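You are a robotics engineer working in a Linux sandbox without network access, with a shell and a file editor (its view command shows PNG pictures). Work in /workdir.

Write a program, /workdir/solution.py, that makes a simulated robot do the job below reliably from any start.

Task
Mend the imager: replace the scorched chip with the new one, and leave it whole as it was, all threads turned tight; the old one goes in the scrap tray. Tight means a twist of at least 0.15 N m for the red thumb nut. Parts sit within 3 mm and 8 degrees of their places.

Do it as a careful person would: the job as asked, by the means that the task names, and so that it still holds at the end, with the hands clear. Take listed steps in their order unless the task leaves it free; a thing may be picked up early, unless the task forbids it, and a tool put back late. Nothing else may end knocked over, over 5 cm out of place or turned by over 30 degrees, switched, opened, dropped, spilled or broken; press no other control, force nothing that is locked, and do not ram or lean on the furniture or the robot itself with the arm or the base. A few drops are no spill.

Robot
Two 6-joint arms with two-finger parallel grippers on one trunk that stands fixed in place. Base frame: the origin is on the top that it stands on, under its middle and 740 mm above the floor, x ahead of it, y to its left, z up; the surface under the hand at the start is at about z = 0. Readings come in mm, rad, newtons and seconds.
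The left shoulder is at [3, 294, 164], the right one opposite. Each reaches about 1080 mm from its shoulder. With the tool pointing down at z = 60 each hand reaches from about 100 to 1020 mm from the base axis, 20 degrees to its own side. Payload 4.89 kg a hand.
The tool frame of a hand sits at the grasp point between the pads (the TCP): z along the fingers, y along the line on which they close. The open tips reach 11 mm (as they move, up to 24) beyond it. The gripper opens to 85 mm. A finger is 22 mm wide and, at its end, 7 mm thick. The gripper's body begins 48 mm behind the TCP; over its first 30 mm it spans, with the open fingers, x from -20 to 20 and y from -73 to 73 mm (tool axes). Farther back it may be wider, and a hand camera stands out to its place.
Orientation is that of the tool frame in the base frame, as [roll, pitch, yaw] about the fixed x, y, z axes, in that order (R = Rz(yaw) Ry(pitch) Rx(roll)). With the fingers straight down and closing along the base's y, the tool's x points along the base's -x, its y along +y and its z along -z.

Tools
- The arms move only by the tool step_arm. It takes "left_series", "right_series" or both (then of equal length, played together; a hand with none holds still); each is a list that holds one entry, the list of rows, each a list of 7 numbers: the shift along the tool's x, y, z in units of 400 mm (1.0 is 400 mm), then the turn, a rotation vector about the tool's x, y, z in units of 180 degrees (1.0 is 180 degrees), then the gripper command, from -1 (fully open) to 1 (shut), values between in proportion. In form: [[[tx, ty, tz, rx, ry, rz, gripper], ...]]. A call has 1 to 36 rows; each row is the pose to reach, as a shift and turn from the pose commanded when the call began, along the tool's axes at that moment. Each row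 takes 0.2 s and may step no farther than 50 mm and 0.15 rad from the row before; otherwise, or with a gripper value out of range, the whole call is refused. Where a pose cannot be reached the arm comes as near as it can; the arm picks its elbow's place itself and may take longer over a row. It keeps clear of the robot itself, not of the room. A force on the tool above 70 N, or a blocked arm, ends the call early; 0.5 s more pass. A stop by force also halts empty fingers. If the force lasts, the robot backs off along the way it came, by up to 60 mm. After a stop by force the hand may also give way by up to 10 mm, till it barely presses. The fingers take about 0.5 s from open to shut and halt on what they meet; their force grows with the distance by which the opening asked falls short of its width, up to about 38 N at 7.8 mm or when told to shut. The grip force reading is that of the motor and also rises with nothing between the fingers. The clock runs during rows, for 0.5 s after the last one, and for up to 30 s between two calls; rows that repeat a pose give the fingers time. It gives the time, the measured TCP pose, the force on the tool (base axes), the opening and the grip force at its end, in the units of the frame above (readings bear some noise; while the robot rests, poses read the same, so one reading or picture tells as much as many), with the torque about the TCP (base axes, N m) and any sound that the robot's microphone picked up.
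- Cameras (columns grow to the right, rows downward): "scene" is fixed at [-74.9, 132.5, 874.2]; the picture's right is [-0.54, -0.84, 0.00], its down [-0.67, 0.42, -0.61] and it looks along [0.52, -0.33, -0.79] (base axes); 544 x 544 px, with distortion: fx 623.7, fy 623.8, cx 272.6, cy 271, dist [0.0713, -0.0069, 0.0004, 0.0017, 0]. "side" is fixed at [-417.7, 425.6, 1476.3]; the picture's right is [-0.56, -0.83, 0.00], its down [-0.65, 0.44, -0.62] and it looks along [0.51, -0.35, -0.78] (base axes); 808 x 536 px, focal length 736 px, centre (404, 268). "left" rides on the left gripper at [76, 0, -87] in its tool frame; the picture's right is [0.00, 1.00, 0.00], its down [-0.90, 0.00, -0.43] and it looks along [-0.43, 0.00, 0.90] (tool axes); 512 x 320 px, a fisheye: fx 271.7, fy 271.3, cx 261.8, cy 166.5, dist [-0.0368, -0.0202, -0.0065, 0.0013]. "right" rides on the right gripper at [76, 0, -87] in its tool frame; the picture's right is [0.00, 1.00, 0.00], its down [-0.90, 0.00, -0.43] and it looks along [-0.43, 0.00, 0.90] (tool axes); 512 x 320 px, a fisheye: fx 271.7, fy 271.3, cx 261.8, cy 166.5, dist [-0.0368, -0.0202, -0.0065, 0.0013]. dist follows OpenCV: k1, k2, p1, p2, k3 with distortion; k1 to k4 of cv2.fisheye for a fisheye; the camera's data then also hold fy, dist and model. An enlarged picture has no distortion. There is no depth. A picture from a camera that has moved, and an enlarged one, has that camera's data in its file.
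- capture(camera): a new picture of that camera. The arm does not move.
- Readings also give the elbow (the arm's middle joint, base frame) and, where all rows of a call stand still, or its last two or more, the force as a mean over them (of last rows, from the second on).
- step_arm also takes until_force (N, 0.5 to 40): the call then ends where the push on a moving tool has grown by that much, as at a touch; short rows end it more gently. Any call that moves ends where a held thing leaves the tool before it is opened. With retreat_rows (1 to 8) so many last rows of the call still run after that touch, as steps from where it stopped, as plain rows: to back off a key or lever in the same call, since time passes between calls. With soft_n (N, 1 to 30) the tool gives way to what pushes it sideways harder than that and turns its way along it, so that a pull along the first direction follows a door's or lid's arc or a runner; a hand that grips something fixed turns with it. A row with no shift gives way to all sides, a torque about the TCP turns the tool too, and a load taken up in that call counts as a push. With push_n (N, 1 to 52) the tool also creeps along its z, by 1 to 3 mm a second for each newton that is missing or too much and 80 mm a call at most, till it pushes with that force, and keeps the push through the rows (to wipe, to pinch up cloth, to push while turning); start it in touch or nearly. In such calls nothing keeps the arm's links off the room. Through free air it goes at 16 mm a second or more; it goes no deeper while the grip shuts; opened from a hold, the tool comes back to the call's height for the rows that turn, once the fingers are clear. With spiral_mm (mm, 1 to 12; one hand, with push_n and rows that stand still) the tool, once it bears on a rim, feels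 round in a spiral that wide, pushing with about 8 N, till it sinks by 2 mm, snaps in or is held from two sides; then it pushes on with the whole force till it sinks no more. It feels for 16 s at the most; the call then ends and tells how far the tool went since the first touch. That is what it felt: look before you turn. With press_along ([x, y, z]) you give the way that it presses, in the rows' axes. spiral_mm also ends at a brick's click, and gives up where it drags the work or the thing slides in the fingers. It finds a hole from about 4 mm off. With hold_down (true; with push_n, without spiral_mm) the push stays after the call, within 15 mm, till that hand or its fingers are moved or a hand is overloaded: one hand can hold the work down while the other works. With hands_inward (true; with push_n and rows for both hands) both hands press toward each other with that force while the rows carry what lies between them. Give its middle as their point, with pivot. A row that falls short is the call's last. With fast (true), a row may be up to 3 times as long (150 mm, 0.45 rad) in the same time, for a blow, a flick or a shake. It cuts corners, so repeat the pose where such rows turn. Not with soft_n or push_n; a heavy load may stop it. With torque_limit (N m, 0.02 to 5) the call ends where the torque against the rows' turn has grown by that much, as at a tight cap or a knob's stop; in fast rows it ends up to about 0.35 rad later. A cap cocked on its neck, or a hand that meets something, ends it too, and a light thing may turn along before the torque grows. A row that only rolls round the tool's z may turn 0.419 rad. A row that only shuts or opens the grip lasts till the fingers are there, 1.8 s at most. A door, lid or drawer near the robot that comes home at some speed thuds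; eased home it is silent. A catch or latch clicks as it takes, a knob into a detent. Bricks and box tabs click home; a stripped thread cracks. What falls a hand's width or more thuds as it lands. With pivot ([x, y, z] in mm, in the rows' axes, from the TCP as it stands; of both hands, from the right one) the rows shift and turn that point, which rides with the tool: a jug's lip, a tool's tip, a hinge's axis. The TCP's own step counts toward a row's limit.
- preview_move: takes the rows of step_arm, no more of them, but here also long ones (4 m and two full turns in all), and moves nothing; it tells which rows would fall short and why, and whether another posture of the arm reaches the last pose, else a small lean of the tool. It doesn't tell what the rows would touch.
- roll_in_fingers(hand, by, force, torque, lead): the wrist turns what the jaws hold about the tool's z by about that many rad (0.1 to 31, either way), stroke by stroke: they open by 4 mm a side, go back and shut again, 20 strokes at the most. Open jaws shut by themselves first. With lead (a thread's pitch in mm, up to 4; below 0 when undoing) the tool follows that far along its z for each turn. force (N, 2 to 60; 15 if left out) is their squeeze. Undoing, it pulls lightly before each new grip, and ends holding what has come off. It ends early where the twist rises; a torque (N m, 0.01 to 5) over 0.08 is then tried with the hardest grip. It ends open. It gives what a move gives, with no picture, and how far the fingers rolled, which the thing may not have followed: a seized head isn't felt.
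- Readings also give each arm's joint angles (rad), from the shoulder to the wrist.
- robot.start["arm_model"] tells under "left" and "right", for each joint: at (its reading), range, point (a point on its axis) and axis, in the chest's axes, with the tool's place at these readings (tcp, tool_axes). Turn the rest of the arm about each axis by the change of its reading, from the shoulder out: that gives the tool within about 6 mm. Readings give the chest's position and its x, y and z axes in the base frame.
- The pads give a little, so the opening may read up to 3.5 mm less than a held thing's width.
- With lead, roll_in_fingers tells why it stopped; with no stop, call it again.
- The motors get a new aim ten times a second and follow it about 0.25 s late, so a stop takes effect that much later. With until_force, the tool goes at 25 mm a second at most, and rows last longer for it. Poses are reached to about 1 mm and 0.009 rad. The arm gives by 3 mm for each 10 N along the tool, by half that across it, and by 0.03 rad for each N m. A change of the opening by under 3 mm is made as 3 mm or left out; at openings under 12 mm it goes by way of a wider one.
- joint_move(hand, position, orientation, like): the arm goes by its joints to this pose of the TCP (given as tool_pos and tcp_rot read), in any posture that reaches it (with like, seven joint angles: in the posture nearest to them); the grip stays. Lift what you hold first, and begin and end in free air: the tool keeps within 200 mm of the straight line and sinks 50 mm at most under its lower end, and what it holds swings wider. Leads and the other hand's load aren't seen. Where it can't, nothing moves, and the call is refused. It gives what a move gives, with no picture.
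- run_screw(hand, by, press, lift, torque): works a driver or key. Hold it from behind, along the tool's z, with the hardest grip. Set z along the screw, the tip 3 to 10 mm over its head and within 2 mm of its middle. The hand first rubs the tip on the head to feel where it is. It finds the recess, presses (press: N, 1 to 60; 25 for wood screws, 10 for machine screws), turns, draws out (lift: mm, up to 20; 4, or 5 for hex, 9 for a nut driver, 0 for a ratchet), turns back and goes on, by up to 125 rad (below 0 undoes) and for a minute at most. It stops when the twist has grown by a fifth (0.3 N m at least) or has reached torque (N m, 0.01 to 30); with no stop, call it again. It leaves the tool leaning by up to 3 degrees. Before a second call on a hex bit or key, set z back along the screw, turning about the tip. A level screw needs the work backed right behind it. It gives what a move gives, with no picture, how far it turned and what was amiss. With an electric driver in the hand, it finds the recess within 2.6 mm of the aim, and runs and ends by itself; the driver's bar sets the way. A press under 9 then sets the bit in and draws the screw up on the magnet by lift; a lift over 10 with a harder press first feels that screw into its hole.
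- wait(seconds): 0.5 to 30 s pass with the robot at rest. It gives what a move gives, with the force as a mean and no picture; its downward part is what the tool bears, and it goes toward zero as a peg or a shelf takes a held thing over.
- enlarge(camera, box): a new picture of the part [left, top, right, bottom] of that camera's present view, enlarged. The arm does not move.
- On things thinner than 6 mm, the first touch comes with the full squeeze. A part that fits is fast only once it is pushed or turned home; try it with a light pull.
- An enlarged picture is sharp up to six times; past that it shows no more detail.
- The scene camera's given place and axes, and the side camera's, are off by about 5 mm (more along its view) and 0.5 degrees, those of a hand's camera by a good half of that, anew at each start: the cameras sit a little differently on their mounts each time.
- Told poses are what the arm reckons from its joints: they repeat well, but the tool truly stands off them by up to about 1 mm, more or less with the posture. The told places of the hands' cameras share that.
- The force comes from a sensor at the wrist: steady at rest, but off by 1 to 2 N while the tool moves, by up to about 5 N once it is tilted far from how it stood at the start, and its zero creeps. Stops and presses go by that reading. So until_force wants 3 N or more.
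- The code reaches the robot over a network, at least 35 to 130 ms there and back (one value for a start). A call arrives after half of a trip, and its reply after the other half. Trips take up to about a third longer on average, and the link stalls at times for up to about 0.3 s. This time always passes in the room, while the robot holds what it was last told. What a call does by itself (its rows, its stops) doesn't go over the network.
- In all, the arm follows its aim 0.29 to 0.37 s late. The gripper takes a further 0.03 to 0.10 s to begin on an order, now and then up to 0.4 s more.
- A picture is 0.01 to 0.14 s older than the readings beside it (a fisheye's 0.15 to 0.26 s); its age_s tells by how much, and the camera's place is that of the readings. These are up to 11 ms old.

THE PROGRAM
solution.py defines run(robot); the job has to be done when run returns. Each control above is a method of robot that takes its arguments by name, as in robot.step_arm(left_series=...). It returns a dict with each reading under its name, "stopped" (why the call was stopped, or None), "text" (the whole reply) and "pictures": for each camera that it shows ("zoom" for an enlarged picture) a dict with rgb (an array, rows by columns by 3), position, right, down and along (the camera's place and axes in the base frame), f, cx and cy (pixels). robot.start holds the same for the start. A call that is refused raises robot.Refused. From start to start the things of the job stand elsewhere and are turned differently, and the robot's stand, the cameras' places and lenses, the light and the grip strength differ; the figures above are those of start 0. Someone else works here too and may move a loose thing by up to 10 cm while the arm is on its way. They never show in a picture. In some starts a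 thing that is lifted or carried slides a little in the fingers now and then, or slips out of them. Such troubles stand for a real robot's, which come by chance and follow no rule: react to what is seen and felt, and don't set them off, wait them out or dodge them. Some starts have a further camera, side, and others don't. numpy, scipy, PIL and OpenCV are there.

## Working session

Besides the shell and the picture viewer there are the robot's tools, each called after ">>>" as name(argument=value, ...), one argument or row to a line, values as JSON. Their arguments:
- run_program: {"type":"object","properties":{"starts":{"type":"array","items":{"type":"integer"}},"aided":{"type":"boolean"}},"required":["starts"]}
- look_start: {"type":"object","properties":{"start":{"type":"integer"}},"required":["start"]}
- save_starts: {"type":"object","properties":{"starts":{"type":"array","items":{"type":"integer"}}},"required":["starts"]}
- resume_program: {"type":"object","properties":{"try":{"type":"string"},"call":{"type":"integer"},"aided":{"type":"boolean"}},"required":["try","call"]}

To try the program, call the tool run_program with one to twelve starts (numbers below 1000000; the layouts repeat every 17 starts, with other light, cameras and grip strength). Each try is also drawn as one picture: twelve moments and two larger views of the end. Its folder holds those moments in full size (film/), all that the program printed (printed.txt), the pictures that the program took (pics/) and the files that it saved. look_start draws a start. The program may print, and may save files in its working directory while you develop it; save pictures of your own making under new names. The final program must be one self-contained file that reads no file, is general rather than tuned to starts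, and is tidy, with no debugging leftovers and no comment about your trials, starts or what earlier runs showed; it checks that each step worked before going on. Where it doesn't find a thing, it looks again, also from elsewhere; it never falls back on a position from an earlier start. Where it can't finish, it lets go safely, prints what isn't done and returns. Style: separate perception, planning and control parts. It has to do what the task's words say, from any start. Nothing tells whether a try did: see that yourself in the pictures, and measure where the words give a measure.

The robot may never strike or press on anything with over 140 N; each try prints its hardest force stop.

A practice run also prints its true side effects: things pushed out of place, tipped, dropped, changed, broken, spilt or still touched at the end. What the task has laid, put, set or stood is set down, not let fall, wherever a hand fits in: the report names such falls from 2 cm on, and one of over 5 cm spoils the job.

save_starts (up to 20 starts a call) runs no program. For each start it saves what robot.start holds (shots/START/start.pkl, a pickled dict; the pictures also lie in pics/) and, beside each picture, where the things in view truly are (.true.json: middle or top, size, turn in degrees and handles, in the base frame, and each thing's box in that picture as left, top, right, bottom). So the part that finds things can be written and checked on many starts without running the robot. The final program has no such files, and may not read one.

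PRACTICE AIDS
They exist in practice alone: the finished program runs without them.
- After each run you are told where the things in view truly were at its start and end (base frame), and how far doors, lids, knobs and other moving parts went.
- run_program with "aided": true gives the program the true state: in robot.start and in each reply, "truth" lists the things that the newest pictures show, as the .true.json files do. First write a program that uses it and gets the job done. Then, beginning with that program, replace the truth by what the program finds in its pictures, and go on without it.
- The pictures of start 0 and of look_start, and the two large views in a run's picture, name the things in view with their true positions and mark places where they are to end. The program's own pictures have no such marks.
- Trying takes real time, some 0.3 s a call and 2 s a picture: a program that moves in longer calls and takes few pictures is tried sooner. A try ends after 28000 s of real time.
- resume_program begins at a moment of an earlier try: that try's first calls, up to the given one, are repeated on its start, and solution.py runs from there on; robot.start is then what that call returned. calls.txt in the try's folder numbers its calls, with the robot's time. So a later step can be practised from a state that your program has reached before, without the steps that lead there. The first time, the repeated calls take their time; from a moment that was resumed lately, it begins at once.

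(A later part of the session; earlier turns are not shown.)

```bash
cd /workdir; cat src/50_planning.py
```

```text
# --------------------------------------------------------------------------------------
# Planning: routes, viewpoints, grasps and places to put things
# --------------------------------------------------------------------------------------


class Wrist:
    """Relates tool poses to the angle of the arm's last joint, so that routes never run into its stop."""

    LIMIT = 2.85

    def __init__(self, model):
        points, axes = np.array(model["point"]), np.array(model["axis"])
        self.base = points[0, :2]
        self.length = points[5, 2] - model["tcp"][2]
        self.offset = np.dot(points[6] - points[0], axes[1])

    def _spoke(self, place, pointing):
        """From the axis of the arm's base to the wrist, as a complex number."""
        return complex(*((place - self.length * pointing)[:2] - self.base))

    def across(self, place, pointing=-UP):
        """The direction of the elbow's axis."""
        spoke = self._spoke(place, pointing)
        heading = np.angle(spoke) - np.arcsin(np.clip(self.offset / abs(spoke), -1, 1))
        return np.array([-np.sin(heading), np.cos(heading), 0])

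    def outward(self, place):
        return unit((*(place[:2] - self.base), 0))

    def room(self, tool):
        """How far the wrist is from the arm's base. With too little room the arm is in its own way."""
        return abs(self._spoke(tool[:3, 3], tool[:3, 2]))

    def angle(self, tool):
        across = self.across(tool[:3, 3], tool[:3, 2])
        return np.arctan2(across @ tool[:3, 0], across @ tool[:3, 1])

    def tool(self, place, angle, pointing=-UP):
        across = self.across(np.asarray(place, float), pointing)
        closing = unit(across - pointing * (across @ pointing))
        return pose(place, np.column_stack([np.cross(closing, pointing), closing, pointing])) @ level(0, 0, 0, angle)

    def between(self, start, end, share):
        """A pose on the way from one to another: round the arm's base, with the wrist turning evenly."""
        first, last = (self._spoke(tool[:3, 3], tool[:3, 2]) for tool in (start, end))
        spoke = first * (last / first) ** share
        mixed = (1 - share) * start + share * end
        pointing = unit(mixed[:3, 2])
        place = (*(self.base + (spoke.real, spoke.imag) + self.length * pointing[:2]), mixed[2, 3])
        return self.tool(place, (1 - share) * self.angle(start) + share * self.angle(end), pointing)

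    def route(self, start, end, stride=35, turn=0.14):
        """Even steps from one pose to another, none longer than stride or turning by more than turn."""
        count = 1
        while True:
            path = [self.between(start, end, (k + 1) / count) for k in range(count)]
            excess = np.max(np.array(list(map(difference, [start] + path, path))) / (stride, turn))
            if excess <= 1:
                return path
            count = max(count + 1, int(count * excess))


@dataclass
class Hold:
    """How a part sits in the hand: its pose is in the tool frame."""

    part: Thing
    grip: Grip
    pose: np.ndarray

    def tool_for(self, where):
        return where @ inv(self.pose)


@dataclass
class Target:
    """A pose that a part may be brought to, and how much less welcome it is than the best."""

    pose: np.ndarray
    cost: float = 0.0
    in_imager: bool = False


def backed_off(tool, by):
    return tool @ pose(-by * UP)


def hold_of(part, grip, lean, rise):
    """The hold that results when the hand leans about its closing line, with its lowest corner kept as deep."""
    turn = (level(0, 0, 0, grip.turn) @ pose(turn=(np.pi, 0, 0)) @ pose(turn=(0, lean, 0)))[:3, :3]
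    down = -UP if part.pose[2, 2] > 0.85 else -part.pose[2, :3]
    slope = np.arctan2(down @ turn[:, 0], down @ turn[:, 2])
    sine, depth = abs(np.sin(slope)), grip.depth - rise
    aside = min(11 - depth * sine, 20 * abs(slope))
    ahead = (depth - (11 - aside) * sine) / max(np.cos(slope), 0.3) - tip_reach(grip.width)
    return Hold(part, grip, inv(pose(grip.pinch + turn @ (-np.sign(slope) * aside, 0, ahead), turn)))


class Planner:
    """Chooses poses and routes for the hand from what is known of the things and the ground."""

    def __init__(self, arm, kit, ground):
        self.arm, self.wrist, self.kit, self.ground = arm, arm.wrist, kit, ground

    def heights(self, but=None):
        return self.ground.heights(self.kit.placed(but))

    def shortfalls(self, tools, gaps, hold=None):
        """How far the hand and its load would have to rise at each pose to pass well clear of everything."""
        points = np.vstack([hand_points(gap) for gap in gaps]
                           + ([apply(hold.pose, hold.part.shape.lines[::2, :3])] if hold else []))
        heights = np.maximum(widened(self.heights(hold and hold.part), 14), LOOSE_HEIGHT - 4) + 12
        return np.array([max(0, overlap(heights, apply(tool, points))) for tool in tools])

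    def route(self, start, end, gaps, hold=None):
        """Straight up as far as need be, across above all that is in the way, and straight down."""
        across = [start] + self.wrist.route(start, end, stride=25)
        told = np.array([tool[2, 3] for tool in across])
        needed = told + ndimage.maximum_filter1d(self.shortfalls(across, gaps, hold), 3)
        flown = np.minimum(np.maximum.accumulate(needed), np.maximum.accumulate(needed[::-1])[::-1])
        corners = [start, *map(raised, across, flown - told), end]
        return [tool for before, after in zip(corners, corners[1:]) if max(difference(before, after)) > 1e-3
                for tool in self.wrist.route(before, after)] or [end]

    def can_visit(self, tools, gaps, hold=None):
        """Whether the arm can get from where it is to the first of some poses, and straight on through the rest."""
        legs = [self.wrist.route(start, end, stride=15) for start, end in zip(tools, tools[1:])]
        return self.arm.reaches(sum(legs, self.route(self.arm.aim, tools[0], gaps, hold)))

    def viewpoint(self, point, angle, distance):
        """A pose that points at a point, with the wrist at about an angle; None if there is none to be reached.

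        It leans where the arm's base is too near for pointing down, and is raised where things are in the way.
        """
        for lean in np.arange(0, 0.81, 0.1):
            pointing = -np.cos(lean) * UP - np.sin(lean) * self.wrist.outward(point)
            if self.wrist.room(self.wrist.tool(point - distance * pointing, 0, pointing)) > 275:
                break
        offsets = np.array([0, 0.4, -0.4, 0.8, -0.8])
        tools = [self.wrist.tool(point - distance * pointing, turn, pointing)
                 for turn in np.clip(angle + offsets, -2.7, 2.7)]
        rises = self.shortfalls(tools, [FULL_GAP])
        choices = (raised(tools[k], rises[k]) for k in np.argsort(rises + 60 * np.abs(offsets)))
        return next((tool for tool in choices if self.can_visit([tool], [FULL_GAP])), None)

    def clash(self, tool, grip, heights):
        """How deep the hand would dip into things, open or shut; below zero if it is clear of them."""
        return max(overlap(heights, apply(tool, hand_points(gap))) for gap in (grip.width, grip.opening + 3))

    def awkwardness(self, tool, grip, heights):
        """The cost of having the hand at a pose: for leaning, for being cramped, and for touching things."""
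        tilt, room, angle = angle_between(tool[:3, 2], -UP), self.wrist.room(tool), abs(self.wrist.angle(tool))
        if tilt > 1.1 or room < 195 or angle > self.wrist.LIMIT or (clash := self.clash(tool, grip, heights)) > 8:
            return np.inf
        return 3 * tilt + max(0, 270 - room) / 15 + 0.1 * angle + 3 * max(0, clash + 1) + 12 / (1 + grip.play)

    def grasps(self, part, spoilt):
        """(cost, hold) pairs for taking a part where it lies, the cheapest first.

        A nut is best not held end on to the camera, which then could not tell how it swings.
        """
        heights, found = self.heights(part), []
        for grip, lean, rise in itertools.product(part.grips, np.arange(-31, 32) / 10, (0, 1.5, 3)):
            hold = hold_of(part, grip, lean, rise)
            tool = hold.tool_for(part.pose)
            cost = self.awkwardness(tool, grip, heights)
            if np.isfinite(cost):
                cost += 2 * abs(lean) * (part.pose[2, 2] > 0.85) + rise + 4 * abs(tool[2, 1]) + 1.5 * (not grip.seats)
                cost += 3 * (part.round and abs(unit(apply(tool, CAMERA) - part.centre) @ part.pose[:3, 2]) > 0.9)
                cost += 3 * sum(np.all(np.array(difference(tool, tried)) < (4, 0.25)) for tried in spoilt)
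                found.append((cost, hold))
        return sorted(found, key=lambda pair: pair[0])

    def release_pose(self, hold, target, heights):
        """Where the hand lets go: on the studs that is as low as the fingers get."""
        tool = hold.tool_for(target.pose)
        if target.in_imager:
            tool = raised(tool, np.clip(overlap(heights, apply(tool, hand_points(hold.grip.width))) + 0.7, 0, 11))
        return tool

    def cost_of_putting(self, hold, target, heights):
        tool = self.release_pose(hold, target, heights)
        if target.in_imager and not (hold.grip.seats and angle_between(tool[:3, 2], -UP) < 0.13):
            return np.inf
        return target.cost + self.awkwardness(tool, hold.grip, heights)

    def choose_grasp(self, part, targets, spoilt):
        """The hold in which a part is best taken, so that it can be put at one of the targets; None if none fits."""
        heights, plans = self.heights(part), []
        for cost, hold in self.grasps(part, spoilt)[:200]:
            if cost < 25 + min((plan[0] for plan in plans), default=np.inf):
                plans.append((cost + min(self.cost_of_putting(hold, target, heights) for target in targets), hold))
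        for cost, hold in sorted(plans, key=lambda plan: plan[0])[:40]:
            tool = hold.tool_for(part.pose)
            if np.isfinite(cost) and self.can_visit([backed_off(tool, 40), tool, raised(tool, 90)], [FULL_GAP]):
                return hold
        return None

    def hemmed_in(self, hold, spoilt):
        """Whether a hold would touch other things or lie far on its side, or two have failed there already."""
        tool = hold.tool_for(hold.part.pose)
        return (self.clash(tool, hold.grip, self.heights(hold.part)) > 0.5 or abs(tool[2, 1]) > 0.35
                or sum(difference(tool, tried)[0] < 20 for tried in spoilt) > 1)

    def ways_out(self, part):
        """Shifts along the table that give a part more room, the best first."""
        heights, outline = self.heights(part), apply(part.pose, part.shape.lines[:, :3])
        walls, taken = widened(heights, 2) - 2, heights > TRAY_FLOOR + 1
        room = np.minimum(distance_to(taken), 30) - distance_to(~taken)
        ways = []
        for angle in yaw_of(part.pose) + np.arange(16) * np.pi / 8:
            shifts = np.arange(0, 181, 4)[:, None] * (np.cos(angle), np.sin(angle), 0)
            outlines = outline + shifts[:, None]
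            snags = np.maximum.accumulate((under(walls, outlines) > outline[:, 2]).sum(1))
            worth = (under(room, outlines).min(1) - 0.05 * norm(shifts, axis=1))[snags < snags[0] + 3]
            ways.append((worth.max() - worth[0], shifts[worth.argmax()]))
        return [shift for gain, shift in sorted(ways, key=lambda way: -way[0]) if gain > 3 and outline[:, 2].min() < 12]

    def choose_drag(self, part):
        """The poses between which the shut fingers can drag a part into the open by its top; None if they cannot."""
        heights, spots = self.heights(part), apply(part.pose, [part.shape.centre, *part.skin])
        starts = [self.wrist.tool(spot + (tip_reach(0) + 4) * UP, angle)
                  for spot in sorted(spots, key=lambda spot: norm(spot - part.centre))
                  for angle in sorted(np.arange(-2.4, 2.5, 0.3), key=abs)]
        for shift in self.ways_out(part):
            for start in starts:
                end = raised(pose(shift) @ start, min(0, tip_reach(0) + 9 - start[2, 3]))
                if all(self.clash(tool, SHUT, heights) < 0 for tool in np.linspace(start, end, 12)):
                    if self.can_visit([raised(start, 40), start, end, raised(end, 40)], [0]):
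                        return start, end
                    break
        return None

    def choose_target(self, hold, targets):
        heights = self.heights(hold.part)
        costs = np.array([self.cost_of_putting(hold, target, heights) for target in targets])
        for k in np.argsort(costs)[:20]:
            tool = hold.tool_for(targets[k].pose)
            if np.isfinite(costs[k]) and self.can_visit([tool, backed_off(tool, 40)], [hold.grip.width], hold):
                return targets[k]
        raise Mishap(f"the {hold.part.name} cannot be put down as it is held")

    def targets_in_imager(self, part):
        seat = raised(self.kit.seat_of(part), NUT_ON_STUD if part.round else 0)
        count = 12 if part.round else 2 if part is self.kit.new_chip else 1
        return [Target(seat @ level(0, 0, 0, 2 * np.pi * k / count), in_imager=True) for k in range(count)]

    def targets_in_tray(self, part):
        spots = [(apply(self.kit.tray.pose, (x, y, TRAY_FLOOR)), np.hypot(x, y) / 25)
                 for x in (0, -26, 26) for y in (0, -11, 11)]
        return [Target(level(*spot, yaw_of(self.kit.tray.pose) + k * np.pi / 6), cost)
                for spot, cost in spots if not under(self.ground.barred, spot) for k in range(12)]

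    def targets_on_table(self, part, cost=0.0):
        """Free places near the imager: upright, or for a part that is upside down also halfway to that."""
        imager = self.kit.housing.pose
        free = distance_to((self.heights(part) > 0) | self.ground.barred) - part.shape.radius
        reach = distance_from(self.wrist.base)
        costs = (distance_from(imager[:3, 3]) + 8 * np.maximum(0, 30 - free) + 4 * np.maximum(0, 290 - reach)
                 + 4 * np.maximum(0, reach - 620) + 8 * np.maximum(0, 130 - distance_to(self.ground.tall))) / 200
        costs[free < 10] = np.inf
        rests = [(part.rests[0], 0)] + [(rest, 20) for rest in part.rests if part.pose[2, 2] + 0.5 < rest[2, 2] < 0.9]
        targets = []
        for _ in range(3):
            cell = np.unravel_index(costs.argmin(), MAP_SIZE)
            for (rest, detour), turn in itertools.product(rests, np.arange(-5, 7) * np.pi / 6):
                targets.append(Target(level(*MAP[cell], yaw_of(imager) + turn) @ rest,
                                      cost + costs[cell] + detour + 0.2 * abs(turn) * (not part.round)))
            costs[distance_from(MAP[cell]) < 90] = np.inf
        return targets
```

```bash
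cd /workdir; cat src/60_arm.py src/80_job.py
```

```text
# --------------------------------------------------------------------------------------
# Control: the arm
# --------------------------------------------------------------------------------------

MOST_ROWS = 36


class Arm:
    """Drives one arm by poses in the base frame, and keeps its latest readings."""

    def __init__(self, robot, side):
        self.robot, self.side = robot, side
        self.wrist = Wrist(robot.start["arm_model"][side])
        self._read(robot.start)
        self.aim = self.tool
        self.opening = FULL_GAP

    def _read(self, reply):
        self.tool = pose(reply[f"{self.side}_tool_pos"],
                         Rotation.from_euler("xyz", reply[f"{self.side}_tcp_rot"]).as_matrix())
        self.gap = reply[f"{self.side}_finger_gap"]
        self.force = reply.get(f"{self.side}_mean force", reply[f"{self.side}_wrist_force"])
        self.twist = -np.dot(reply[f"{self.side}_torque"], self.tool[:3, 2])

    def _series(self, path):
        """The rows for some poses. Their rotation vectors run on past half a turn instead of flipping over."""
        rows, last = [], np.zeros(3)
        for step in inv(self.aim) @ path:
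            turn = turn_of(step)
            last = turn - 2 * np.pi * unit(turn) if norm(turn - last) > np.pi else turn
            rows.append([*map(float, (*step[:3, 3] / 400, *last / np.pi, 1 - 2 * self.opening / FULL_GAP))])
        return {f"{self.side}_series": [rows]}

    def reaches(self, path):
        rows = path[::-1][::1 + (len(path) - 1) // MOST_ROWS][::-1]
        return "every row is in reach" in self.robot.preview_move(**self._series(rows))["text"]

    def play(self, path, **options):
        """Go through some poses. Gives the reason if it ends early."""
        for first in range(0, len(path), MOST_ROWS):
            rows = path[first:first + MOST_ROWS]
            reply = self.robot.step_arm(**self._series(rows), **options)
            self._read(reply)
            short = "out of reach" in reply["text"]
            self.aim = self.tool if reply["stopped"] or short or "push_n" in options else rows[-1]
            if short:
                raise Cramped("the arm could not reach a pose")
            if "left the tool" in (reply["stopped"] or ""):
                raise Mishap("the part slipped out of the fingers")
            if reply["stopped"]:
                return reply["stopped"]
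        return None

    def fly(self, path):
        """Go through free air and come to rest; the pose read there corrects the one taken as commanded."""
        stopped = self.play(path + path[-1:] * 2)
        if stopped:
            raise Mishap(f"the arm was stopped on its way: {stopped}")
        self.aim = self.wrist.between(self.aim, self.tool, 0.5)

    def move(self, tool):
        self.fly(self.wrist.route(self.aim, tool))

    def rise_to(self, height):
        self.move(raised(self.aim, max(0, height - self.aim[2, 3])))

    def feel(self, tool, force, stride=5):
        """Go slowly to a pose. Gives whether it was reached without meeting such a force."""
        return not self.play(self.wrist.route(self.aim, tool, stride) + [tool] * 2, until_force=force)

    def make_room(self):
        self.feel(pose(35 * self.wrist.outward(self.aim[:3, 3]) + 15 * UP) @ self.aim, 12)

    def grip(self, opening):
        self.opening = opening
        self.play([self.aim] * 2)

    def stroke(self, by, advance, **options):
        """Roll about the tool's axis while advancing along it. Gives the reason if it ends early."""
        shares = np.linspace(0, 1, 2 + int(abs(by) / 0.4))[1:]
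        return self.play([self.aim @ level(0, 0, share * advance, share * by) for share in shares], **options)

    def pull(self, by):
        """Rise a little. Gives by how many newtons the hand is held back there."""
        self.play([self.aim] * 3)
        before = self.force[2]
        self.play([raised(self.aim, by)] * 4)
        return before - self.force[2]

    def slide(self, shift):
        """Press down lightly while going sideways."""
        shares = np.linspace(0, 1, 2 + int(norm(shift) / 4))
        self.play([self.aim] * 3 + [pose(share * shift) @ self.aim for share in shares], push_n=7)

    def wiggle_in(self):
        """Press lightly, and feel round till the held part sinks. Gives whether it sank or was caught."""
        return bool(self.play([self.aim] * 3, push_n=8, spiral_mm=3))

    def twist_after(self, by):
        """Roll on a little and pause. Gives the twist, in N m, that then holds the hand back."""
        self.play([self.aim @ level(0, 0, PITCH * by / (2 * np.pi), by)] * 3)
        return self.twist

    def fold_away(self):
        """Raise the hand, draw it in till the upper arm stands upright, and only then swing it aside."""
        self.rise_to(400)
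        base = np.append(self.wrist.base, 0)
        across = self.wrist.across(self.aim[:3, 3])
        ahead = np.cross(across, UP)
        self.move(pose(min(0, 390 - ahead @ (self.aim[:3, 3] - base)) * ahead) @ self.aim)
        self.move(moved(self.aim, pose(base), (0, 0, 0, 0, 0, max(0, -0.33 - np.arctan2(ahead[1], ahead[0])))))


# --------------------------------------------------------------------------------------
# The job
# --------------------------------------------------------------------------------------

ATTEMPTS = 10


class Job:
    """The steps of the repair. Each is repeated until a look shows that it has worked."""

    def __init__(self, robot):
        self.arm, self.idle_arm, self.kit = Arm(robot, "right"), Arm(robot, "left"), Kit()
        self.ground = Ground(self.arm.wrist.base)
        self.planner = Planner(self.arm, self.kit, self.ground)
        self.scout = Scout(self.arm, self.kit, self.ground, self.planner)
        self.hand = Hand(self.arm, self.kit, self.ground, self.planner, self.scout)

    def steps(self):
        kit = self.kit
        return [("look over the table", self.prepare, ()),
                *((f"take off the {part.name}", self.take_off, (part,)) for part in [*kit.nuts, *kit.stack[::-1]]),
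                ("put the scorched chip in the scrap tray", self.scrap, (kit.old_chip,)),
                *((f"fit the {part.name}", self.refit, (part,)) for part in [kit.new_chip, *kit.stack]),
                *(("screw on the thumb nut", self.run_down, (nut,)) for nut in kit.nuts),
                ("turn the thumb nuts tight", self.fasten, ())]

    def prepare(self):
        with suppress(Mishap):
            self.idle_arm.fold_away()
        self.ground.bar(self.idle_arm.aim[:3, 3], 200)
        self.scout.take_stock()

    def on_table(self, part):
        return part.pose[2, 3] < 1.5 and part.pose[2, 2] > np.cos(0.1)

    def in_tray(self, part):
        return np.all(np.abs(apply(inv(self.kit.tray.pose), part.centre)) < (55, 40, 22))

    def offset_from_seat(self, part):
        """How far a part is beside its seat, how far above it, and how much it is turned against it."""
        seat = self.kit.seat_of(part)
        where = part.alike(part.pose, seat)
        beside = apply(where, part.shape.centre) - apply(seat, part.shape.centre)
        return norm(beside[:2]), beside[2], difference(where, seat)[1]

    def in_place(self, part):
        """Whether a part is in its seat; for a nut, whether it is on its stud."""
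        beside, above, turn = self.offset_from_seat(part)
        if part.round:
            return beside < 3 and -2 < above < NUT_ON_STUD + 2 and turn < 0.2
        return beside < 2 and abs(above) < 1.3 and turn < 0.07

    @contextmanager
    def attempt(self, name):
        """Gets the hand ready for another go if what is done within goes wrong."""
        try:
            yield
        except Mishap as mishap:
            print(f"{name}: {mishap}; trying again")
            with suppress(Mishap):
                if isinstance(mishap, Cramped):
                    self.arm.make_room()
                self.hand.recover()

    def carry_out(self, name, step, things):
        for _ in range(4):
            with self.attempt(name):
                return step(*things)
        raise Failure("one step keeps going wrong")

    def bring(self, part, targets, arrived, watched=()):
        """Move a part to one of some targets, by way of the table where it has to be taken anew."""
        spoilt = []
        for _ in range(ATTEMPTS):
            with self.attempt(part.name):
                if not self.hand.hold:
                    for thing in (*watched, part):
                        self.scout.locate(thing)
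                    if arrived(part):
                        return
                    self.take(part, targets(part), spoilt)
                if self.hand.hold:
                    self.hand.put(self.planner.choose_target(self.hand.hold, targets(part)))
        raise Failure(f"the {part.name} could not be brought to its place")

    def take(self, part, targets, spoilt):
        """Take a part in the hand. One that is hemmed in is only dragged into the open for now."""
        seated = self.in_place(part)
        if seated and part.round:
            self.hand.unscrew(part)
            return
        if seated:
            part.pose = part.alike(self.kit.seat_of(part), part.pose)
        else:
            self.scout.look_past(part.centre)
        hold = self.planner.choose_grasp(part, targets, spoilt)
        if not seated and (not hold or self.planner.hemmed_in(hold, spoilt)) and (way := self.planner.choose_drag(part)):
            self.hand.drag(part, *way)
        elif hold:
            spoilt.append(hold.tool_for(part.pose))
            self.hand.pick(hold)
        else:
            raise Failure(f"there is no way to take hold of the {part.name} where it lies")

    def or_table(self, targets):
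        return lambda part: targets(part) + self.planner.targets_on_table(part, cost=8)

    def take_off(self, part):
        self.bring(part, self.planner.targets_on_table, self.on_table)

    def scrap(self, part):
        self.bring(part, self.or_table(self.planner.targets_in_tray), self.in_tray, [self.kit.tray])

    def refit(self, part):
        self.bring(part, self.or_table(self.planner.targets_in_imager), self.in_place)

    def run_down(self, nut):
        """Put a nut on its stud and turn it down to just above the cooler; anew if its thread does not catch."""
        before = np.inf
        for _ in range(ATTEMPTS):
            self.refit(nut)
            self.scout.gauge(nut)
            gap = self.offset_from_seat(nut)[1]
            if gap < 1.4:
                return
            with self.attempt(nut.name):
                if gap > max(before, NUT_ON_STUD) - 1:
                    before = np.inf
                    self.hand.unscrew(nut)
                else:
                    before = gap
                    self.hand.screw_down(nut, min(gap, NUT_ON_STUD - 0.5) - 0.8)
        raise Failure("a thumb nut does not go down its stud")

    def fasten(self):
        """Tighten the nuts in turn, since one alone would tip the stack, and see that all sits as it should."""
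        for nut in self.kit.nuts:
            self.hand.screw_down(nut, max(self.offset_from_seat(nut)[1], 0) + 0.6)
        for nut in self.kit.nuts:
            self.hand.tighten(nut)
        for part in (self.kit.cooler, *self.kit.nuts):
            self.scout.gauge(part)
            if not self.in_place(part) or self.offset_from_seat(part)[1] > 1.3:
                raise Mishap(f"the {part.name} does not sit down")

    def withdraw(self):
        """Set down what is still held, and lift the hand clear."""
        if self.hand.hold:
            hold = self.hand.hold
            try:
                self.hand.put(self.planner.choose_target(hold, self.planner.targets_on_table(hold.part)))
            except Mishap:
                self.arm.feel(raised(self.arm.aim, -self.arm.aim[2, 3]), 6)
                self.hand.let_go(hold.grip)
        self.arm.rise_to(220)


def run(robot):
    job = Job(robot)
    steps = job.steps()
    try:
        while steps:
            job.carry_out(*steps[0])
            steps.pop(0)
        print("The imager is mended.")
    except (Failure, Mishap, robot.Refused) as trouble:
        print(f"Stopped: {trouble}. Not done: {'; '.join(name for name, _, _ in steps)}.")
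    try:
        job.withdraw()
    except (Mishap, robot.Refused) as trouble:
        print(f"The hand could not be drawn clear: {trouble}")
```

```bash
cd /workdir; cat src/70_skills.py
```

```text
# --------------------------------------------------------------------------------------
# Control: looking for things
# --------------------------------------------------------------------------------------

WIDE, CLOSE, HELD = [100, 0, 420, 320], [150, 40, 370, 260], [140, 60, 400, 320]
SURVEY_HEIGHT = 340
SURVEYS = [[(450, -350, 2.7), (280, -230, 2.7), (220, -40, 1.5), (300, -200, -1.2)],
           [(420, -130, 0.0), (480, -420, -0.5), (330, -500, 1.5), (260, -150, 0.3)]]
SURE, FAIR, DOUBTFUL = 0.7, 0.56, 0.4


class Scout:
    """Takes the hand camera where it is needed, and keeps the things' poses up to date."""

    def __init__(self, arm, kit, ground, planner):
        self.arm, self.kit, self.ground, self.planner = arm, kit, ground, planner
        self.mount = np.eye(4)

    def look(self, box):
        picture = self.arm.robot.enlarge(camera=self.arm.side, box=box)["pictures"]["zoom"]
        return View(picture, self.arm.tool, self.arm.gap, self.mount)

    def look_from(self, tool, box):
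        route = self.planner.route(self.arm.aim, tool, [self.arm.opening, FULL_GAP])
        self.arm.opening = FULL_GAP
        self.arm.fly(route)
        return self.look(box)

    def circle(self, point, distance, box, count):
        """Views of a point from several sides, each taken only when it is asked for."""
        first = np.clip(self.arm.wrist.angle(self.arm.aim), -2.6, 2.6)
        for k in range(count):
            angle = (first - np.copysign(2 * np.pi / count * k, first) + np.pi) % (2 * np.pi) - np.pi
            tool = self.planner.viewpoint(point, angle, distance)
            if tool is not None:
                yield self.look_from(tool, box)

    def survey(self, spots):
        """Views of the whole table from above everything on it."""
        return [self.look_from(self.arm.wrist.tool((x, y, SURVEY_HEIGHT), angle), WIDE) for x, y, angle in spots]

    def look_past(self, place):
        """Look back from above a tall thing that stands near a place, to see how far it leans away from there."""
        toward = (self.ground.nearest_wall(place) - place) * (1, 1, 0)
        if 1 < norm(toward) < 150:
            facing = level(*(place + toward + 45 * unit(toward))[:2], SURVEY_HEIGHT, np.arctan2(toward[1], toward[0]))
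            angle = self.arm.wrist.angle(facing @ pose(turn=(np.pi, 0, 0)))
            tool = self.arm.wrist.tool(facing[:3, 3], np.clip(angle, -2.7, 2.7))
            if self.planner.can_visit([tool], [FULL_GAP]):
                self.ground.learn([self.look_from(tool, WIDE)], self.kit.placed())

    def find_imager(self, views):
        """Whether the imager was found. Views from round it also tell how the camera sits on its mount."""
        kit = self.kit
        sightings = search(views, kit.whole, [], self.ground.low)
        if not sightings or sightings[0].merit < 0.35:
            return False
        imager = lens_forward(views, kit.whole.shape, level(*sightings[0].pose[:2, 3], 0, yaw_of(sightings[0].pose)))
        outlines = [(kit.housing.shape, np.eye(4))] + [(part.shape, part.seat) for part in (kit.board, *kit.nuts)]
        self.mount, imager = calibrate(views, outlines, imager, self.mount, (6, 4, 3, 2))
        kit.assemble(imager)
        close = list(self.circle(apply(imager, 75 * UP), 105, CLOSE, 4))
        self.mount, imager = calibrate(views + close, outlines, imager, self.mount, (12, 9, 6, 4, 3, 2, 2))
        kit.assemble(imager)
        views += close
        return agreement(close, kit.housing.shape, imager, kit.placed(kit.housing)) > DOUBTFUL

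    def take_stock(self):
        """Find the imager, the tray and the new chip, and map the table."""
        self.arm.rise_to(SURVEY_HEIGHT)
        views = []
        for spots in SURVEYS:
            views += self.survey(spots)
            if self.find_imager(views):
                break
        else:
            raise Failure("the imager was not found")
        for seen in search(views, self.kit.tray, self.kit.placed(self.kit.tray), self.ground.low)[:1]:
            self.kit.tray.pose = seen.pose
        self.ground.learn(views, self.kit.placed())
        self.look_past(self.kit.housing.centre)
        self.locate(self.kit.tray, views)
        self.locate(self.kit.new_chip, views)

    def guesses(self, thing, expected, views):
        """Poses worth a close look: where the thing should be, then what ever wider looks suggest."""
        def best_in(pictures):
            places = []
            for seen in search(pictures, thing, self.kit.placed(thing), self.ground.low):
                if len(places) < 3 and all(thing.apart(seen.pose, place) > 30 for place in places):
                    places.append(seen.pose)
            return places

        if expected is not None:
            yield expected
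            yield from best_in(list(self.circle(apply(expected, thing.shape.centre), 150, WIDE, 3)))
        yield from best_in(views) if views else ()
        for spots in SURVEYS:
            yield from best_in(self.survey(spots))

    def examine(self, thing, guess):
        """The best sighting of a thing at or near a guess, from as many sides as it takes to be sure of it."""
        others, centre = self.kit.placed(thing), apply(guess, thing.shape.centre)
        region = self.ground.low & (distance_from(centre) < 70)
        views, seen = [], Sighting(guess, 0)
        for view in self.circle(centre, 100 if thing.grips else 140, CLOSE, 3):
            views.append(view)
            seen = find_lying(views, thing, guess, others)
            shift, turn = difference(guess @ pose(thing.shape.centre), seen.pose @ pose(thing.shape.centre))
            if seen.merit > SURE and shift < 0.9 * len(views) and turn < 0.06 * len(views) and guess[2, 2] > 0.999:
                break
            if len(views) > 1:
                seen = max([seen, *search(views, thing, others, region)[:1]], key=lambda sighting: sighting.merit)
                if seen.merit > SURE:
                    break
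        if seen.merit > DOUBTFUL:
            seen = settled(views, thing, seen, others)
            self.ground.learn(views, [*others, (thing.shape, seen.pose)])
        return seen

    def locate(self, thing, views=()):
        """Bring a thing's pose up to date. Only a sighting in views that were aimed right at it counts."""
        expected, best = thing.pose, Sighting(None, DOUBTFUL)
        for guess in self.guesses(thing, expected, views):
            seen = self.examine(thing, guess)
            if seen.merit > DOUBTFUL and thing.apart(seen.pose, guess) > 20:
                guess, seen = seen.pose, self.examine(thing, seen.pose)
            if seen.merit > best.merit and thing.apart(seen.pose, guess) <= 20:
                best = seen
            if best.merit > FAIR:
                break
        if best.pose is None:
            raise Failure(f"the {thing.name} was not found")
        thing.pose = thing.alike(best.pose, np.eye(4) if expected is None else expected)

    def gauge(self, thing):
        """Measure a thing that has been located more exactly, from all sides."""
        views = list(self.circle(thing.centre, 100, CLOSE, 3))
        thing.pose = refine(views, thing, thing.pose, ANY_WAY, self.kit.placed(thing)).pose

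    def check_hold(self, hold):
        """Bring a hold up to date with how the part lies in the fingers."""
        tool = self.arm.tool
        seen = find_in_hand(self.look(HELD), hold.part, tool @ hold.pose, hold.grip.pinch, self.kit.placed(hold.part))
        if seen.merit < DOUBTFUL:
            raise Mishap(f"the {hold.part.name} does not lie in the fingers as it should")
        hold.pose = inv(tool) @ hold.part.alike(seen.pose, tool @ hold.pose)


# --------------------------------------------------------------------------------------
# Control: handling the parts
# --------------------------------------------------------------------------------------

SWEEP = 2.6
ADVANCE = PITCH * SWEEP / np.pi
SNUG, TIGHT = 0.12, 0.22  # N m


class Hand:
    """Takes, puts and turns parts."""

    def __init__(self, arm, kit, ground, planner, scout):
        self.arm, self.kit, self.ground, self.planner, self.scout = arm, kit, ground, planner, scout
        self.hold = None

    def travel(self, tool, opening):
        """Go to a pose above all that is in the way, and slowly where the hand comes near things."""
        gaps = [self.hold.grip.width] if self.hold else [self.arm.opening, opening]
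        shortfall = self.planner.shortfalls([tool], gaps, self.hold)[0]
        route = self.planner.route(self.arm.aim, raised(tool, shortfall), gaps, self.hold)
        self.arm.opening = opening
        self.arm.fly(route)
        if shortfall > 1 and not self.arm.feel(tool, 12):
            self.arm.move(route[-1])
            raise Mishap("the hand met something on its way down")

    def reach_round(self, tool, grip):
        """Bring the open fingers to both sides of a part."""
        self.travel(backed_off(tool, 40), grip.opening)
        if not self.arm.feel(tool, 12) and difference(self.arm.tool, tool)[0] > 2:
            self.arm.move(backed_off(tool, 40))
            raise Mishap("the fingers met something on their way down")

    def close_on(self, grip):
        self.arm.grip(0)
        if abs(self.arm.gap - grip.width) > 4:
            self.let_go(grip)
            raise Mishap("the fingers did not close on the part")

    def let_go(self, grip):
        self.hold = None
        self.arm.grip(min(FULL_GAP, max(grip.opening, self.arm.gap + 8)))
        self.arm.move(backed_off(self.arm.aim, 40))

    def lift(self):
        """Raise the held part straight up till it is clear of the studs and all else."""
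        rise = max(12, self.planner.shortfalls([self.arm.aim], [self.hold.grip.width], self.hold)[0])
        if not self.arm.feel(raised(self.arm.aim, rise), 40):
            self.hold.part.pose = self.arm.tool @ self.hold.pose
            self.let_go(self.hold.grip)
            raise Mishap("the part is stuck")

    def pick(self, hold):
        self.reach_round(hold.tool_for(hold.part.pose), hold.grip)
        self.close_on(hold.grip)
        try:
            self.scout.check_hold(hold)
        except Mishap:
            self.let_go(hold.grip)
            raise
        self.hold = hold
        self.lift()

    def drag(self, part, start, end):
        """Set the shut fingers on a part, and pull it along."""
        shift = (end - start)[:3, 3] * (1, 1, 0)
        self.travel(raised(start, 35), 0)
        if not self.arm.feel(raised(start, -9), 5):
            self.arm.slide(shift)
            part.pose = pose(shift) @ part.pose
        self.arm.move(raised(self.arm.aim, 40))

    def put(self, target):
        """Carry the held part to a target, look how it lies in the fingers by now, and lower it."""
        hold = self.hold
        hover = (STUD_TOP + 12 if target.in_imager else LOOSE_HEIGHT + 12) - target.pose[2, 3]
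        self.travel(raised(hold.tool_for(target.pose), hover), 0)
        self.scout.check_hold(hold)
        heights = self.planner.heights(hold.part)
        if not np.isfinite(self.planner.cost_of_putting(hold, target, heights)):
            raise Mishap(f"the {hold.part.name} has slid in the fingers")
        above, tool = raised(hold.tool_for(target.pose), hover - 6), self.planner.release_pose(hold, target, heights)
        self.arm.move(above)
        if target.in_imager:
            self.fit(above, tool)
        elif not self.arm.feel(raised(tool, -0.4), 12, stride=3) and self.arm.tool[2, 3] > tool[2, 3] + 3:
            self.ground.bar(target.pose[:3, 3], 20)
            raise Mishap("something is in the way where the part was to go")
        hold.part.pose = target.pose
        self.let_go(hold.grip)

    def fit(self, above, tool):
        """Lower the held part over the studs or between the guides, feeling for its way where it catches."""
        if self.arm.feel(raised(tool, 0.5), 6, stride=3):
            return
        for _ in range(4):
            caught = self.arm.wiggle_in()
            if self.arm.tool[2, 3] < tool[2, 3] + (3 if caught else 1.5):
                return
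        self.arm.feel(raised(self.arm.aim, above[2, 3] - self.arm.aim[2, 3]), 40)
        raise Mishap(f"the {self.hold.part.name} did not go down into its place")

    def recover(self):
        """Find out after a mishap whether the part is still held; if not, it is sought below the hand."""
        if self.hold:
            self.arm.grip(0)
            if self.arm.gap < self.hold.grip.width - 4:
                part, self.hold.part.pose = self.hold.part, self.arm.tool @ self.hold.pose
                drop = -overlap(heights_of(self.kit.placed(part)), apply(part.pose, part.shape.outline))
                part.pose = raised(part.pose, -max(drop, 0))
                self.hold = None
                self.arm.move(backed_off(self.arm.aim, 50))

    def over_nut(self, nut, angle):
        """Bring the open fingers round a nut on its stud."""
        grip = nut.grips[0]
        height = nut.pose[2, 3] + grip.pinch[2] - grip.depth + tip_reach(grip.width)
        tool = self.arm.wrist.tool((*self.kit.seat_of(nut)[:2, 3], height), angle)
        self.reach_round(tool, grip)
        return tool, grip

    def wind_back(self, grip, tool):
        self.arm.grip(grip.opening)
        self.arm.stroke(self.arm.wrist.angle(tool) - self.arm.wrist.angle(self.arm.aim), 0)
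        self.arm.move(tool)

    def unscrew(self, nut):
        """Turn a nut off its stud, and lift it."""
        tool, grip = self.over_nut(nut, SWEEP)
        below = tool[2, 3] - nut.pose[2, 3]
        for _ in range(14):
            self.close_on(grip)
            self.arm.stroke(-2 * SWEEP, -ADVANCE)
            tool = raised(tool, ADVANCE)
            nut.pose = raised(self.kit.seat_of(nut), tool[2, 3] - below - nut.seat[2, 3])
            if nut.pose[2, 3] > nut.seat[2, 3] + NUT_ON_STUD - 1.5:
                if self.arm.pull(2.5) < 2.5:
                    self.hold = Hold(nut, grip, pose(below * UP, (np.pi, 0, 0)))
                    self.lift()
                    return
                self.arm.play([raised(self.arm.aim, -2.5)])
            self.wind_back(grip, tool)
        self.let_go(grip)
        raise Mishap("the nut does not come off")

    def screw_down(self, nut, by):
        """Turn a nut so far down its stud, unless it comes to bear before that."""
        tool, grip = self.over_nut(nut, -SWEEP)
        strokes = int(np.ceil(by / ADVANCE))
        for stroke in range(strokes):
            if stroke:
                self.wind_back(grip, raised(tool, -stroke * by / strokes))
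            self.close_on(grip)
            bears = self.arm.stroke(2 * np.pi * by / strokes / PITCH, by / strokes, torque_limit=SNUG)
            nut.pose = raised(nut.pose, -by / strokes)
            if bears:
                break
        self.let_go(grip)

    def tighten(self, nut):
        """Turn a nut with the hardest grip till it takes more than the twist asked for, and then a little more.

        Single readings jitter, so the three highest count. In the end the fingers slip round the nut's head.
        """
        _, grip = self.over_nut(nut, -SWEEP)
        idle, twists = self.arm.twist, [0, 0, 0]
        self.close_on(grip)
        while len(twists) < 34 and np.mean(twists[-3:]) < TIGHT:
            twists = sorted([*twists, self.arm.twist_after(0.13) - idle])
        self.arm.stroke(1.0, 0)
        self.let_go(grip)
        nut.pose = self.kit.seat_of(nut)
        if np.mean(twists[-3:]) < TIGHT:
            raise Mishap("the nut turns without coming tight")
```

```bash
cd /workdir; cat dev/ed.py dev/lib.py dev/wrap.py dev/drops.py; cat /tmp/extra.py; ls runs | tail -30
```

```text
def sub(f, old, new):
    s=open(f).read(); assert s.count(old)==1,(f,old,s.count(old)); open(f,'w').write(s.replace(old,new))
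def between(f,a,b,new):
    s=open(f).read(); i=s.index(a); j=s.index(b,i) if b else len(s); open(f,'w').write(s[:i]+new+s[j:])
H,GE,T,V,G,F,P,A,S,J=['/workdir/src/'+n+'.py' for n in '00_head 10_geometry 20_things 30_view 33_ground 35_fit 50_planning 60_arm 70_skills 80_job'.split()]
import glob,pickle,time,json,sys,os
for f in sorted(glob.glob('/workdir/src/*.py')): exec(compile(open(f).read(),f,'exec'))
def overlay(view,things,scale=1,col=(255,0,255)):
    im=cv2.resize(view.rgb.astype('u1'),None,fx=scale,fy=scale,interpolation=cv2.INTER_CUBIC)
    for sh,w in things:
        L=sh.edges_seen_from(apply(inv(w),view.eye))
        for u in view.project(apply(w,L[:,:3])): cv2.circle(im,(int((u[0]+.5)*scale),int((u[1]+.5)*scale)),0,col,-1)
    return im
def save(ims,cols,name='/workdir/pics/a.png',size=None):
    if size: ims=[cv2.resize(i,(size,size*i.shape[0]//i.shape[1]),interpolation=cv2.INTER_AREA) for i in ims]
    ims=list(ims)+[np.zeros_like(ims[0])]*(-len(ims)%cols)
    cv2.imwrite(name,np.vstack([np.hstack(ims[i:i+cols]) for i in range(0,len(ims),cols)])[...,::-1])
class Run:
    def __init__(s,name):
        s.dir=glob.glob(f'/workdir/runs/{name}')[0]; s.V=pickle.load(open(s.dir+'/views.pkl','rb'))
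    def view(s,n):
        d=s.V[n]; v=View({**d['pic'],'rgb':cv2.imread(f'{s.dir}/w{n:03d}.png')[...,::-1]},d['tool'],d['gap'],d['mount']); v.n=n; v.truth={t['name']:t for t in d['truth'] if 'centre' in t}; return v
    def kit(s,n):
        k=Kit()
        for t,p in zip(k.all,s.V[n]['poses']): t.pose=p
        return k
def P(m): return f"[{m[0,3]:.1f} {m[1,3]:.1f} {m[2,3]:.1f} yaw {np.degrees(yaw_of(m)):.0f} tilt {np.degrees(np.arccos(np.clip(m[2,2],-1,1))):.1f}]"
def show(v,th,where,others=(),r=100,s=2):
    pts,nr,goal,off,cl=v.match(th.shape,where,2,others)
    u=np.clip(v.project(apply(where,th.shape.centre)).astype(int),0,511)
    im=np.pad(v.rgb.astype('u1'),((r,r),(r,r),(0,0)))[u[1]:u[1]+2*r,u[0]:u[0]+2*r]
    im=cv2.resize(im,(400,400),interpolation=cv2.INTER_CUBIC); s=200/r
    for p,o,c in zip(v.project(apply(where,pts)),off,cl):
        g=c*(abs(o)<1.6)
        cv2.circle(im,tuple(int(x) for x in (p-u+r+.5)*s),1,(0,255,0) if g>.5 else (255,0,255),-1)
    return im



# ---- development wrapper ----
import pickle as _pk, time as _tm, traceback as _tb
_LOG = open('log.txt', 'w'); _S = dict(clock=0, truth=[], depth=0, n=0, calls=0); _V = []
def _log(*a): _LOG.write(f"{_S['clock']:6.1f} " + ' ' * _S['depth'] + ' '.join(map(str, a)) + '\n'); _LOG.flush()
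def _p(m): return f"[{m[0,3]:.1f} {m[1,3]:.1f} {m[2,3]:.1f} yaw {np.degrees(yaw_of(m)):.0f} tilt {np.degrees(np.arccos(np.clip(abs(m[2,2]),0,1))):.1f}{'v' if m[2,2]<0 else ''}]"
_NAMES = {'thumb nut': 'red thumb nut', 'cooler': 'finned chip cooler', 'driver board': 'chip driver board'}
def _truth(thing, where):
    c = apply(where, thing.shape.centre)
    T = [t for t in _S['truth'] if t['name'] == _NAMES.get(thing.name, thing.name) and 'centre' in t]
    if not T: return ''
    t = min(T, key=lambda t: norm(c - t['centre']))
    return f"err {(c - t['centre']).round(1)} T yaw {t['yaw']} tilt {t['tilt']}"
class _Proxy:
    def __init__(s, r): s._r = r; s.start = r.start; s.Refused = r.Refused
    def __getattr__(s, n):
        def call(**k):
            r = (_HOOK and _HOOK(s._r, n, k)) or getattr(s._r, n)(**k); _S['calls'] += 1
            _S['clock'] = r.get('clock', _S['clock'])
            if n == 'enlarge': _S['truth'] = r.get('truth') or []
            if n == 'preview_move' and 'every row is in reach' not in r['text']: _log('preview no', r['text'][:260].replace(chr(10), ' | '))
            if n == 'roll_in_fingers': _log('roll', [l for l in r['text'].split('\n') if 'roll' in l or 'twist' in l], r['right_torque'])
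            if n == 'step_arm' and (r['stopped'] or 'heard' in r['text'] or 'out of reach' in r['text'] or 'push_n' in k):
                _log('#', _S['calls'], 'STOP', (r['stopped'] or '')[:70], r['right_tool_pos'], 'gap', r['right_finger_gap'], 'F', r['right_wrist_force'], r.get('heard', ''))
            return r
        return call
def _trace(owner, name, before=None, after=None):
    f = getattr(owner, name) if isinstance(owner, type) else owner[name]
    def g(*a, **k):
        if before: _log(name, before(*a, **k))
        _S['depth'] += 1; t0 = _tm.process_time()
        try: r = f(*a, **k)
        except (Mishap, Failure) as e: _log(name, '!!', e); raise
        finally: _S['depth'] -= 1
        if after: _log(name, '->', after(r, *a, **k), f"cpu {_tm.process_time()-t0:.1f}" if _tm.process_time()-t0 > 3 else '')
        return r
    setattr(owner, name, g) if isinstance(owner, type) else owner.__setitem__(name, g)
_look = Scout.look
def _look2(s, box):
    pic = s.arm.robot.enlarge(camera=s.arm.side, box=box)["pictures"]["zoom"]
    v = View(pic, s.arm.tool, s.arm.gap, s.mount); v.n = len(_V)
    _V.append(dict(pic={k: x for k, x in pic.items() if k != 'rgb'}, tool=s.arm.tool, gap=s.arm.gap, mount=s.mount, truth=_S['truth'], call=_S['calls'], poses=[t.pose for t in s.kit.all]))
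    cv2.imwrite(f'w{v.n:03d}.png', pic['rgb'][..., ::-1]); _pk.dump(_V, open('views.pkl', 'wb'))
    return v
Scout.look = _look2
_G = globals()
def _save(job):
    _pk.dump(dict(poses=[t.pose for t in job.kit.all], ground=job.ground.__dict__, mount=job.scout.mount, step=_S['step']), open(f"state{_S['step']:02d}.pkl", 'wb'))
_steps = Job.steps
def _steps2(job):
    def wrapped(k, name, f):
        def g(*a):
            _S['step'] = k; _save(job); _log(f"== {k} {name} call {_S['calls']}"); f(*a)
        return g
    steps = [(name, wrapped(k, name, f), a) for k, (name, f, a) in enumerate(_steps(job))]
    if _RESUME:
        d = _pk.load(open(f'/workdir/runs/{_RESUME[0]}/state{_RESUME[1]:02d}.pkl', 'rb'))
        for t, p in zip(job.kit.all, d['poses']): t.pose = p
        job.ground.__dict__.update(d['ground']); job.scout.mount = d['mount']; job.arm.opening = job.arm.gap
        steps = steps[_RESUME[1]:_RESUME[2]]
    return steps
Job.steps = _steps2; _RESUME = None
_trace(Scout, 'gauge', after=lambda r, s, t: f"{t.name} {_p(t.pose)} {_truth(t, t.pose)}")
_trace(Scout, 'examine', after=lambda r, s, t, g: f"{t.name} w{len(_V)-1} " + f"{_p(r.pose)} m {r.merit:.2f} {_truth(t, r.pose)}")
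_trace(_G, 'search', after=lambda r, v, t, *a: f"{t.name} w{[x.n for x in v]} " + ' '.join(f"{_p(x.pose)} {x.merit:.2f}" for x in r[:1]))
_trace(_G, 'find_in_hand', after=lambda r, v, p, e, *a: f"w{v.n} m {r.merit:.2f} d {(inv(v.hand[1]) @ r.pose @ pose(a[0]) - inv(v.hand[1]) @ e @ pose(a[0]))[:3, 3].round(1)} {turn_of(inv(v.hand[1]) @ r.pose @ inv(e) @ v.hand[1]).round(3)} {_truth(p, r.pose)}")
_trace(_G, 'calibrate', after=lambda r, *a: f"{r[0][:3, 3].round(1)} {turn_of(r[0]).round(4)} {_p(r[1])}")
_trace(Planner, 'choose_grasp', after=lambda h, s, p, *a: h and f"{h.grip.pinch} play {h.grip.play} clash {s.clash(h.tool_for(p.pose), h.grip, s.heights(p)):.1f} turn {h.grip.turn:.1f} tool {_p(h.tool_for(p.pose))} q7 {s.wrist.angle(h.tool_for(p.pose)):.1f}")
_trace(Planner, 'choose_target', after=lambda t, s, h, *a: f"{_p(t.pose)} {t.in_imager} tool {_p(h.tool_for(t.pose))}")
_trace(Planner, 'choose_drag', after=lambda w, s, p: w and f"{_p(w[0])} {_p(w[1])}")
_tw = Arm.twist_after
def _tw2(s, by):
    r = _tw(s, by); _LOG.write(f'{r:.2f} '); return r
Arm.twist_after = _tw2
_trace(Scout, 'look_past', after=lambda r, s, p: f"w{len(_V)-1} wall {norm((s.ground.nearest_wall(p) - p)[:2]):.0f}")
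_trace(Arm, 'pull', after=lambda r, s, *a: f"{r:.1f} z {s.tool[2, 3]}")
_trace(Hand, 'fit', after=lambda r, s, a, t: f"{(s.arm.tool - t)[:3, 3].round(1)} {difference(s.arm.tool, t)[1]:.3f} F {s.arm.force}")
for _n in ('pick', 'put', 'unscrew', 'screw_down', 'tighten', 'reach_round', 'close_on'): _trace(Hand, _n)
_HOOK = None
_run = run
def run(robot):
    try: _run(_Proxy(robot))
    except Exception: _log(_tb.format_exc()); print(_tb.format_exc()[-600:])
    _log('END', _tm.process_time())
def _run(robot):
    job = Job(robot); a, kit, pl, hand = job.arm, job.kit, job.planner, job.hand
    d = _pk.load(open(f'/workdir/runs/{_FROM[0]}/state{_FROM[1]:02d}.pkl', 'rb'))
    for t, p in zip(kit.all, d['poses']): t.pose = p
    job.ground.__dict__.update(d['ground']); job.scout.mount = d['mount']; a.opening = a.gap
    rng = np.random.default_rng(_SEED); out = open('drops.txt', 'w')
    for n, (name, kind) in enumerate(_DROPS):
        part = kit.nuts[1] if name == 'nut' else getattr(kit, name)
        home = None
        for _ in range(4):
            with job.attempt('setup'):
                if not hand.hold:
                    job.scout.locate(part); job.take(part, pl.targets_on_table(part), [])
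                if hand.hold:
                    if kind == 'tray':
                        e = rng.uniform(-1, 1, 2); e /= np.abs(e).max(); xy = apply(kit.tray.pose, (*(e * (63, 48) + rng.normal(size=2) * 12), 0))
                    elif kind == 'edge':
                        e = rng.uniform(-1, 1, 2); e /= np.abs(e).max(); xy = apply(kit.housing.pose, (*(e * (62, 42) + rng.normal(size=2) * 8), 0))
                    elif kind == 'top': xy = apply(kit.housing.pose, (*(rng.normal(size=2) * (18, 12)), 0))
                    elif kind == 'free': xy = part.pose[:3, 3]
                    else: xy = getattr(kit, kind).centre + rng.normal(size=3) * 18
                    tools = [a.wrist.tool((*xy[:2], 0), np.clip(a.wrist.angle(a.aim) + k, -2.6, 2.6)) for k in rng.normal(size=8) * 0.7]
                    tools = [raised(t, max(pl.shortfalls([t], [hand.hold.grip.width], hand.hold)[0], rng.uniform(70, 135))) for t in tools]
                    tool = next(t for t in tools if pl.can_visit([t], [hand.hold.grip.width], hand.hold))
                    if kind == 'free': tool = tool @ pose(turn=(0, rng.choice([-1, 1]) * rng.uniform(0.4, 0.9), 0)); tool = raised(tool, 50)
                    hand.travel(tool, 0); a.grip(hand.hold.grip.opening); hand.recover(); break
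        _log(f'== DROP {n} {name} {kind} call {_S["calls"]}'); t0, w0 = _S['clock'], len(_V); _S['step'] = 20 + n; _save(job); lifted = []
        def arrived(p): return bool(lifted) and job.on_table(p)
        def targets(p):
            if hand.hold: lifted.append(1)
            return pl.targets_on_table(p)
        try: job.bring(part, targets, arrived); res = 'ok'
        except Failure as e: res = f'FAIL {e}'
        T = [t for v in _V[w0:] for t in v['truth'] if t['name'] == _NAMES.get(part.name, part.name) and 'centre' in t]
        out.write(f"{n} {name} {kind} w{w0} {res} {_S['clock'] - t0:.0f}s landed {T and (T[0]['centre'], T[0]['tilt'])} ended {T and (T[-1]['centre'], T[-1]['tilt'])}\n"); out.flush()
        if res != 'ok':
            if hand.hold: job.withdraw()
            for k in range(n + 1, len(_DROPS)):
                if _DROPS[k][0] == name: _DROPS[k] = (_SPARE.pop() if _SPARE else 'nut', _DROPS[k][1])
    job.withdraw()
_FROM=('025_start7',8); _SEED=1; _SPARE=[]
_DROPS=[('frame','tray'),('new_chip','tray'),('plate','edge'),('cooler','tray'),('nut','edge'),('new_chip','edge'),('frame','top'),('board','tray'),('cooler','edge'),('nut','free'),('board','edge'),('new_chip','top')]
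021_start13
021_start16
021_start17
021_start18
021_start3
021_start4
021_start6
021_start7
021_start8
021_start9
022_start6
023_start16
024_start16
025_start11
025_start12
025_start16
025_start18
025_start4
025_start6
025_start7
031_start6
032_start7
033_start7
034_start12
034_start221
034_start303
034_start313
034_start337
034_start6
035_start7
```

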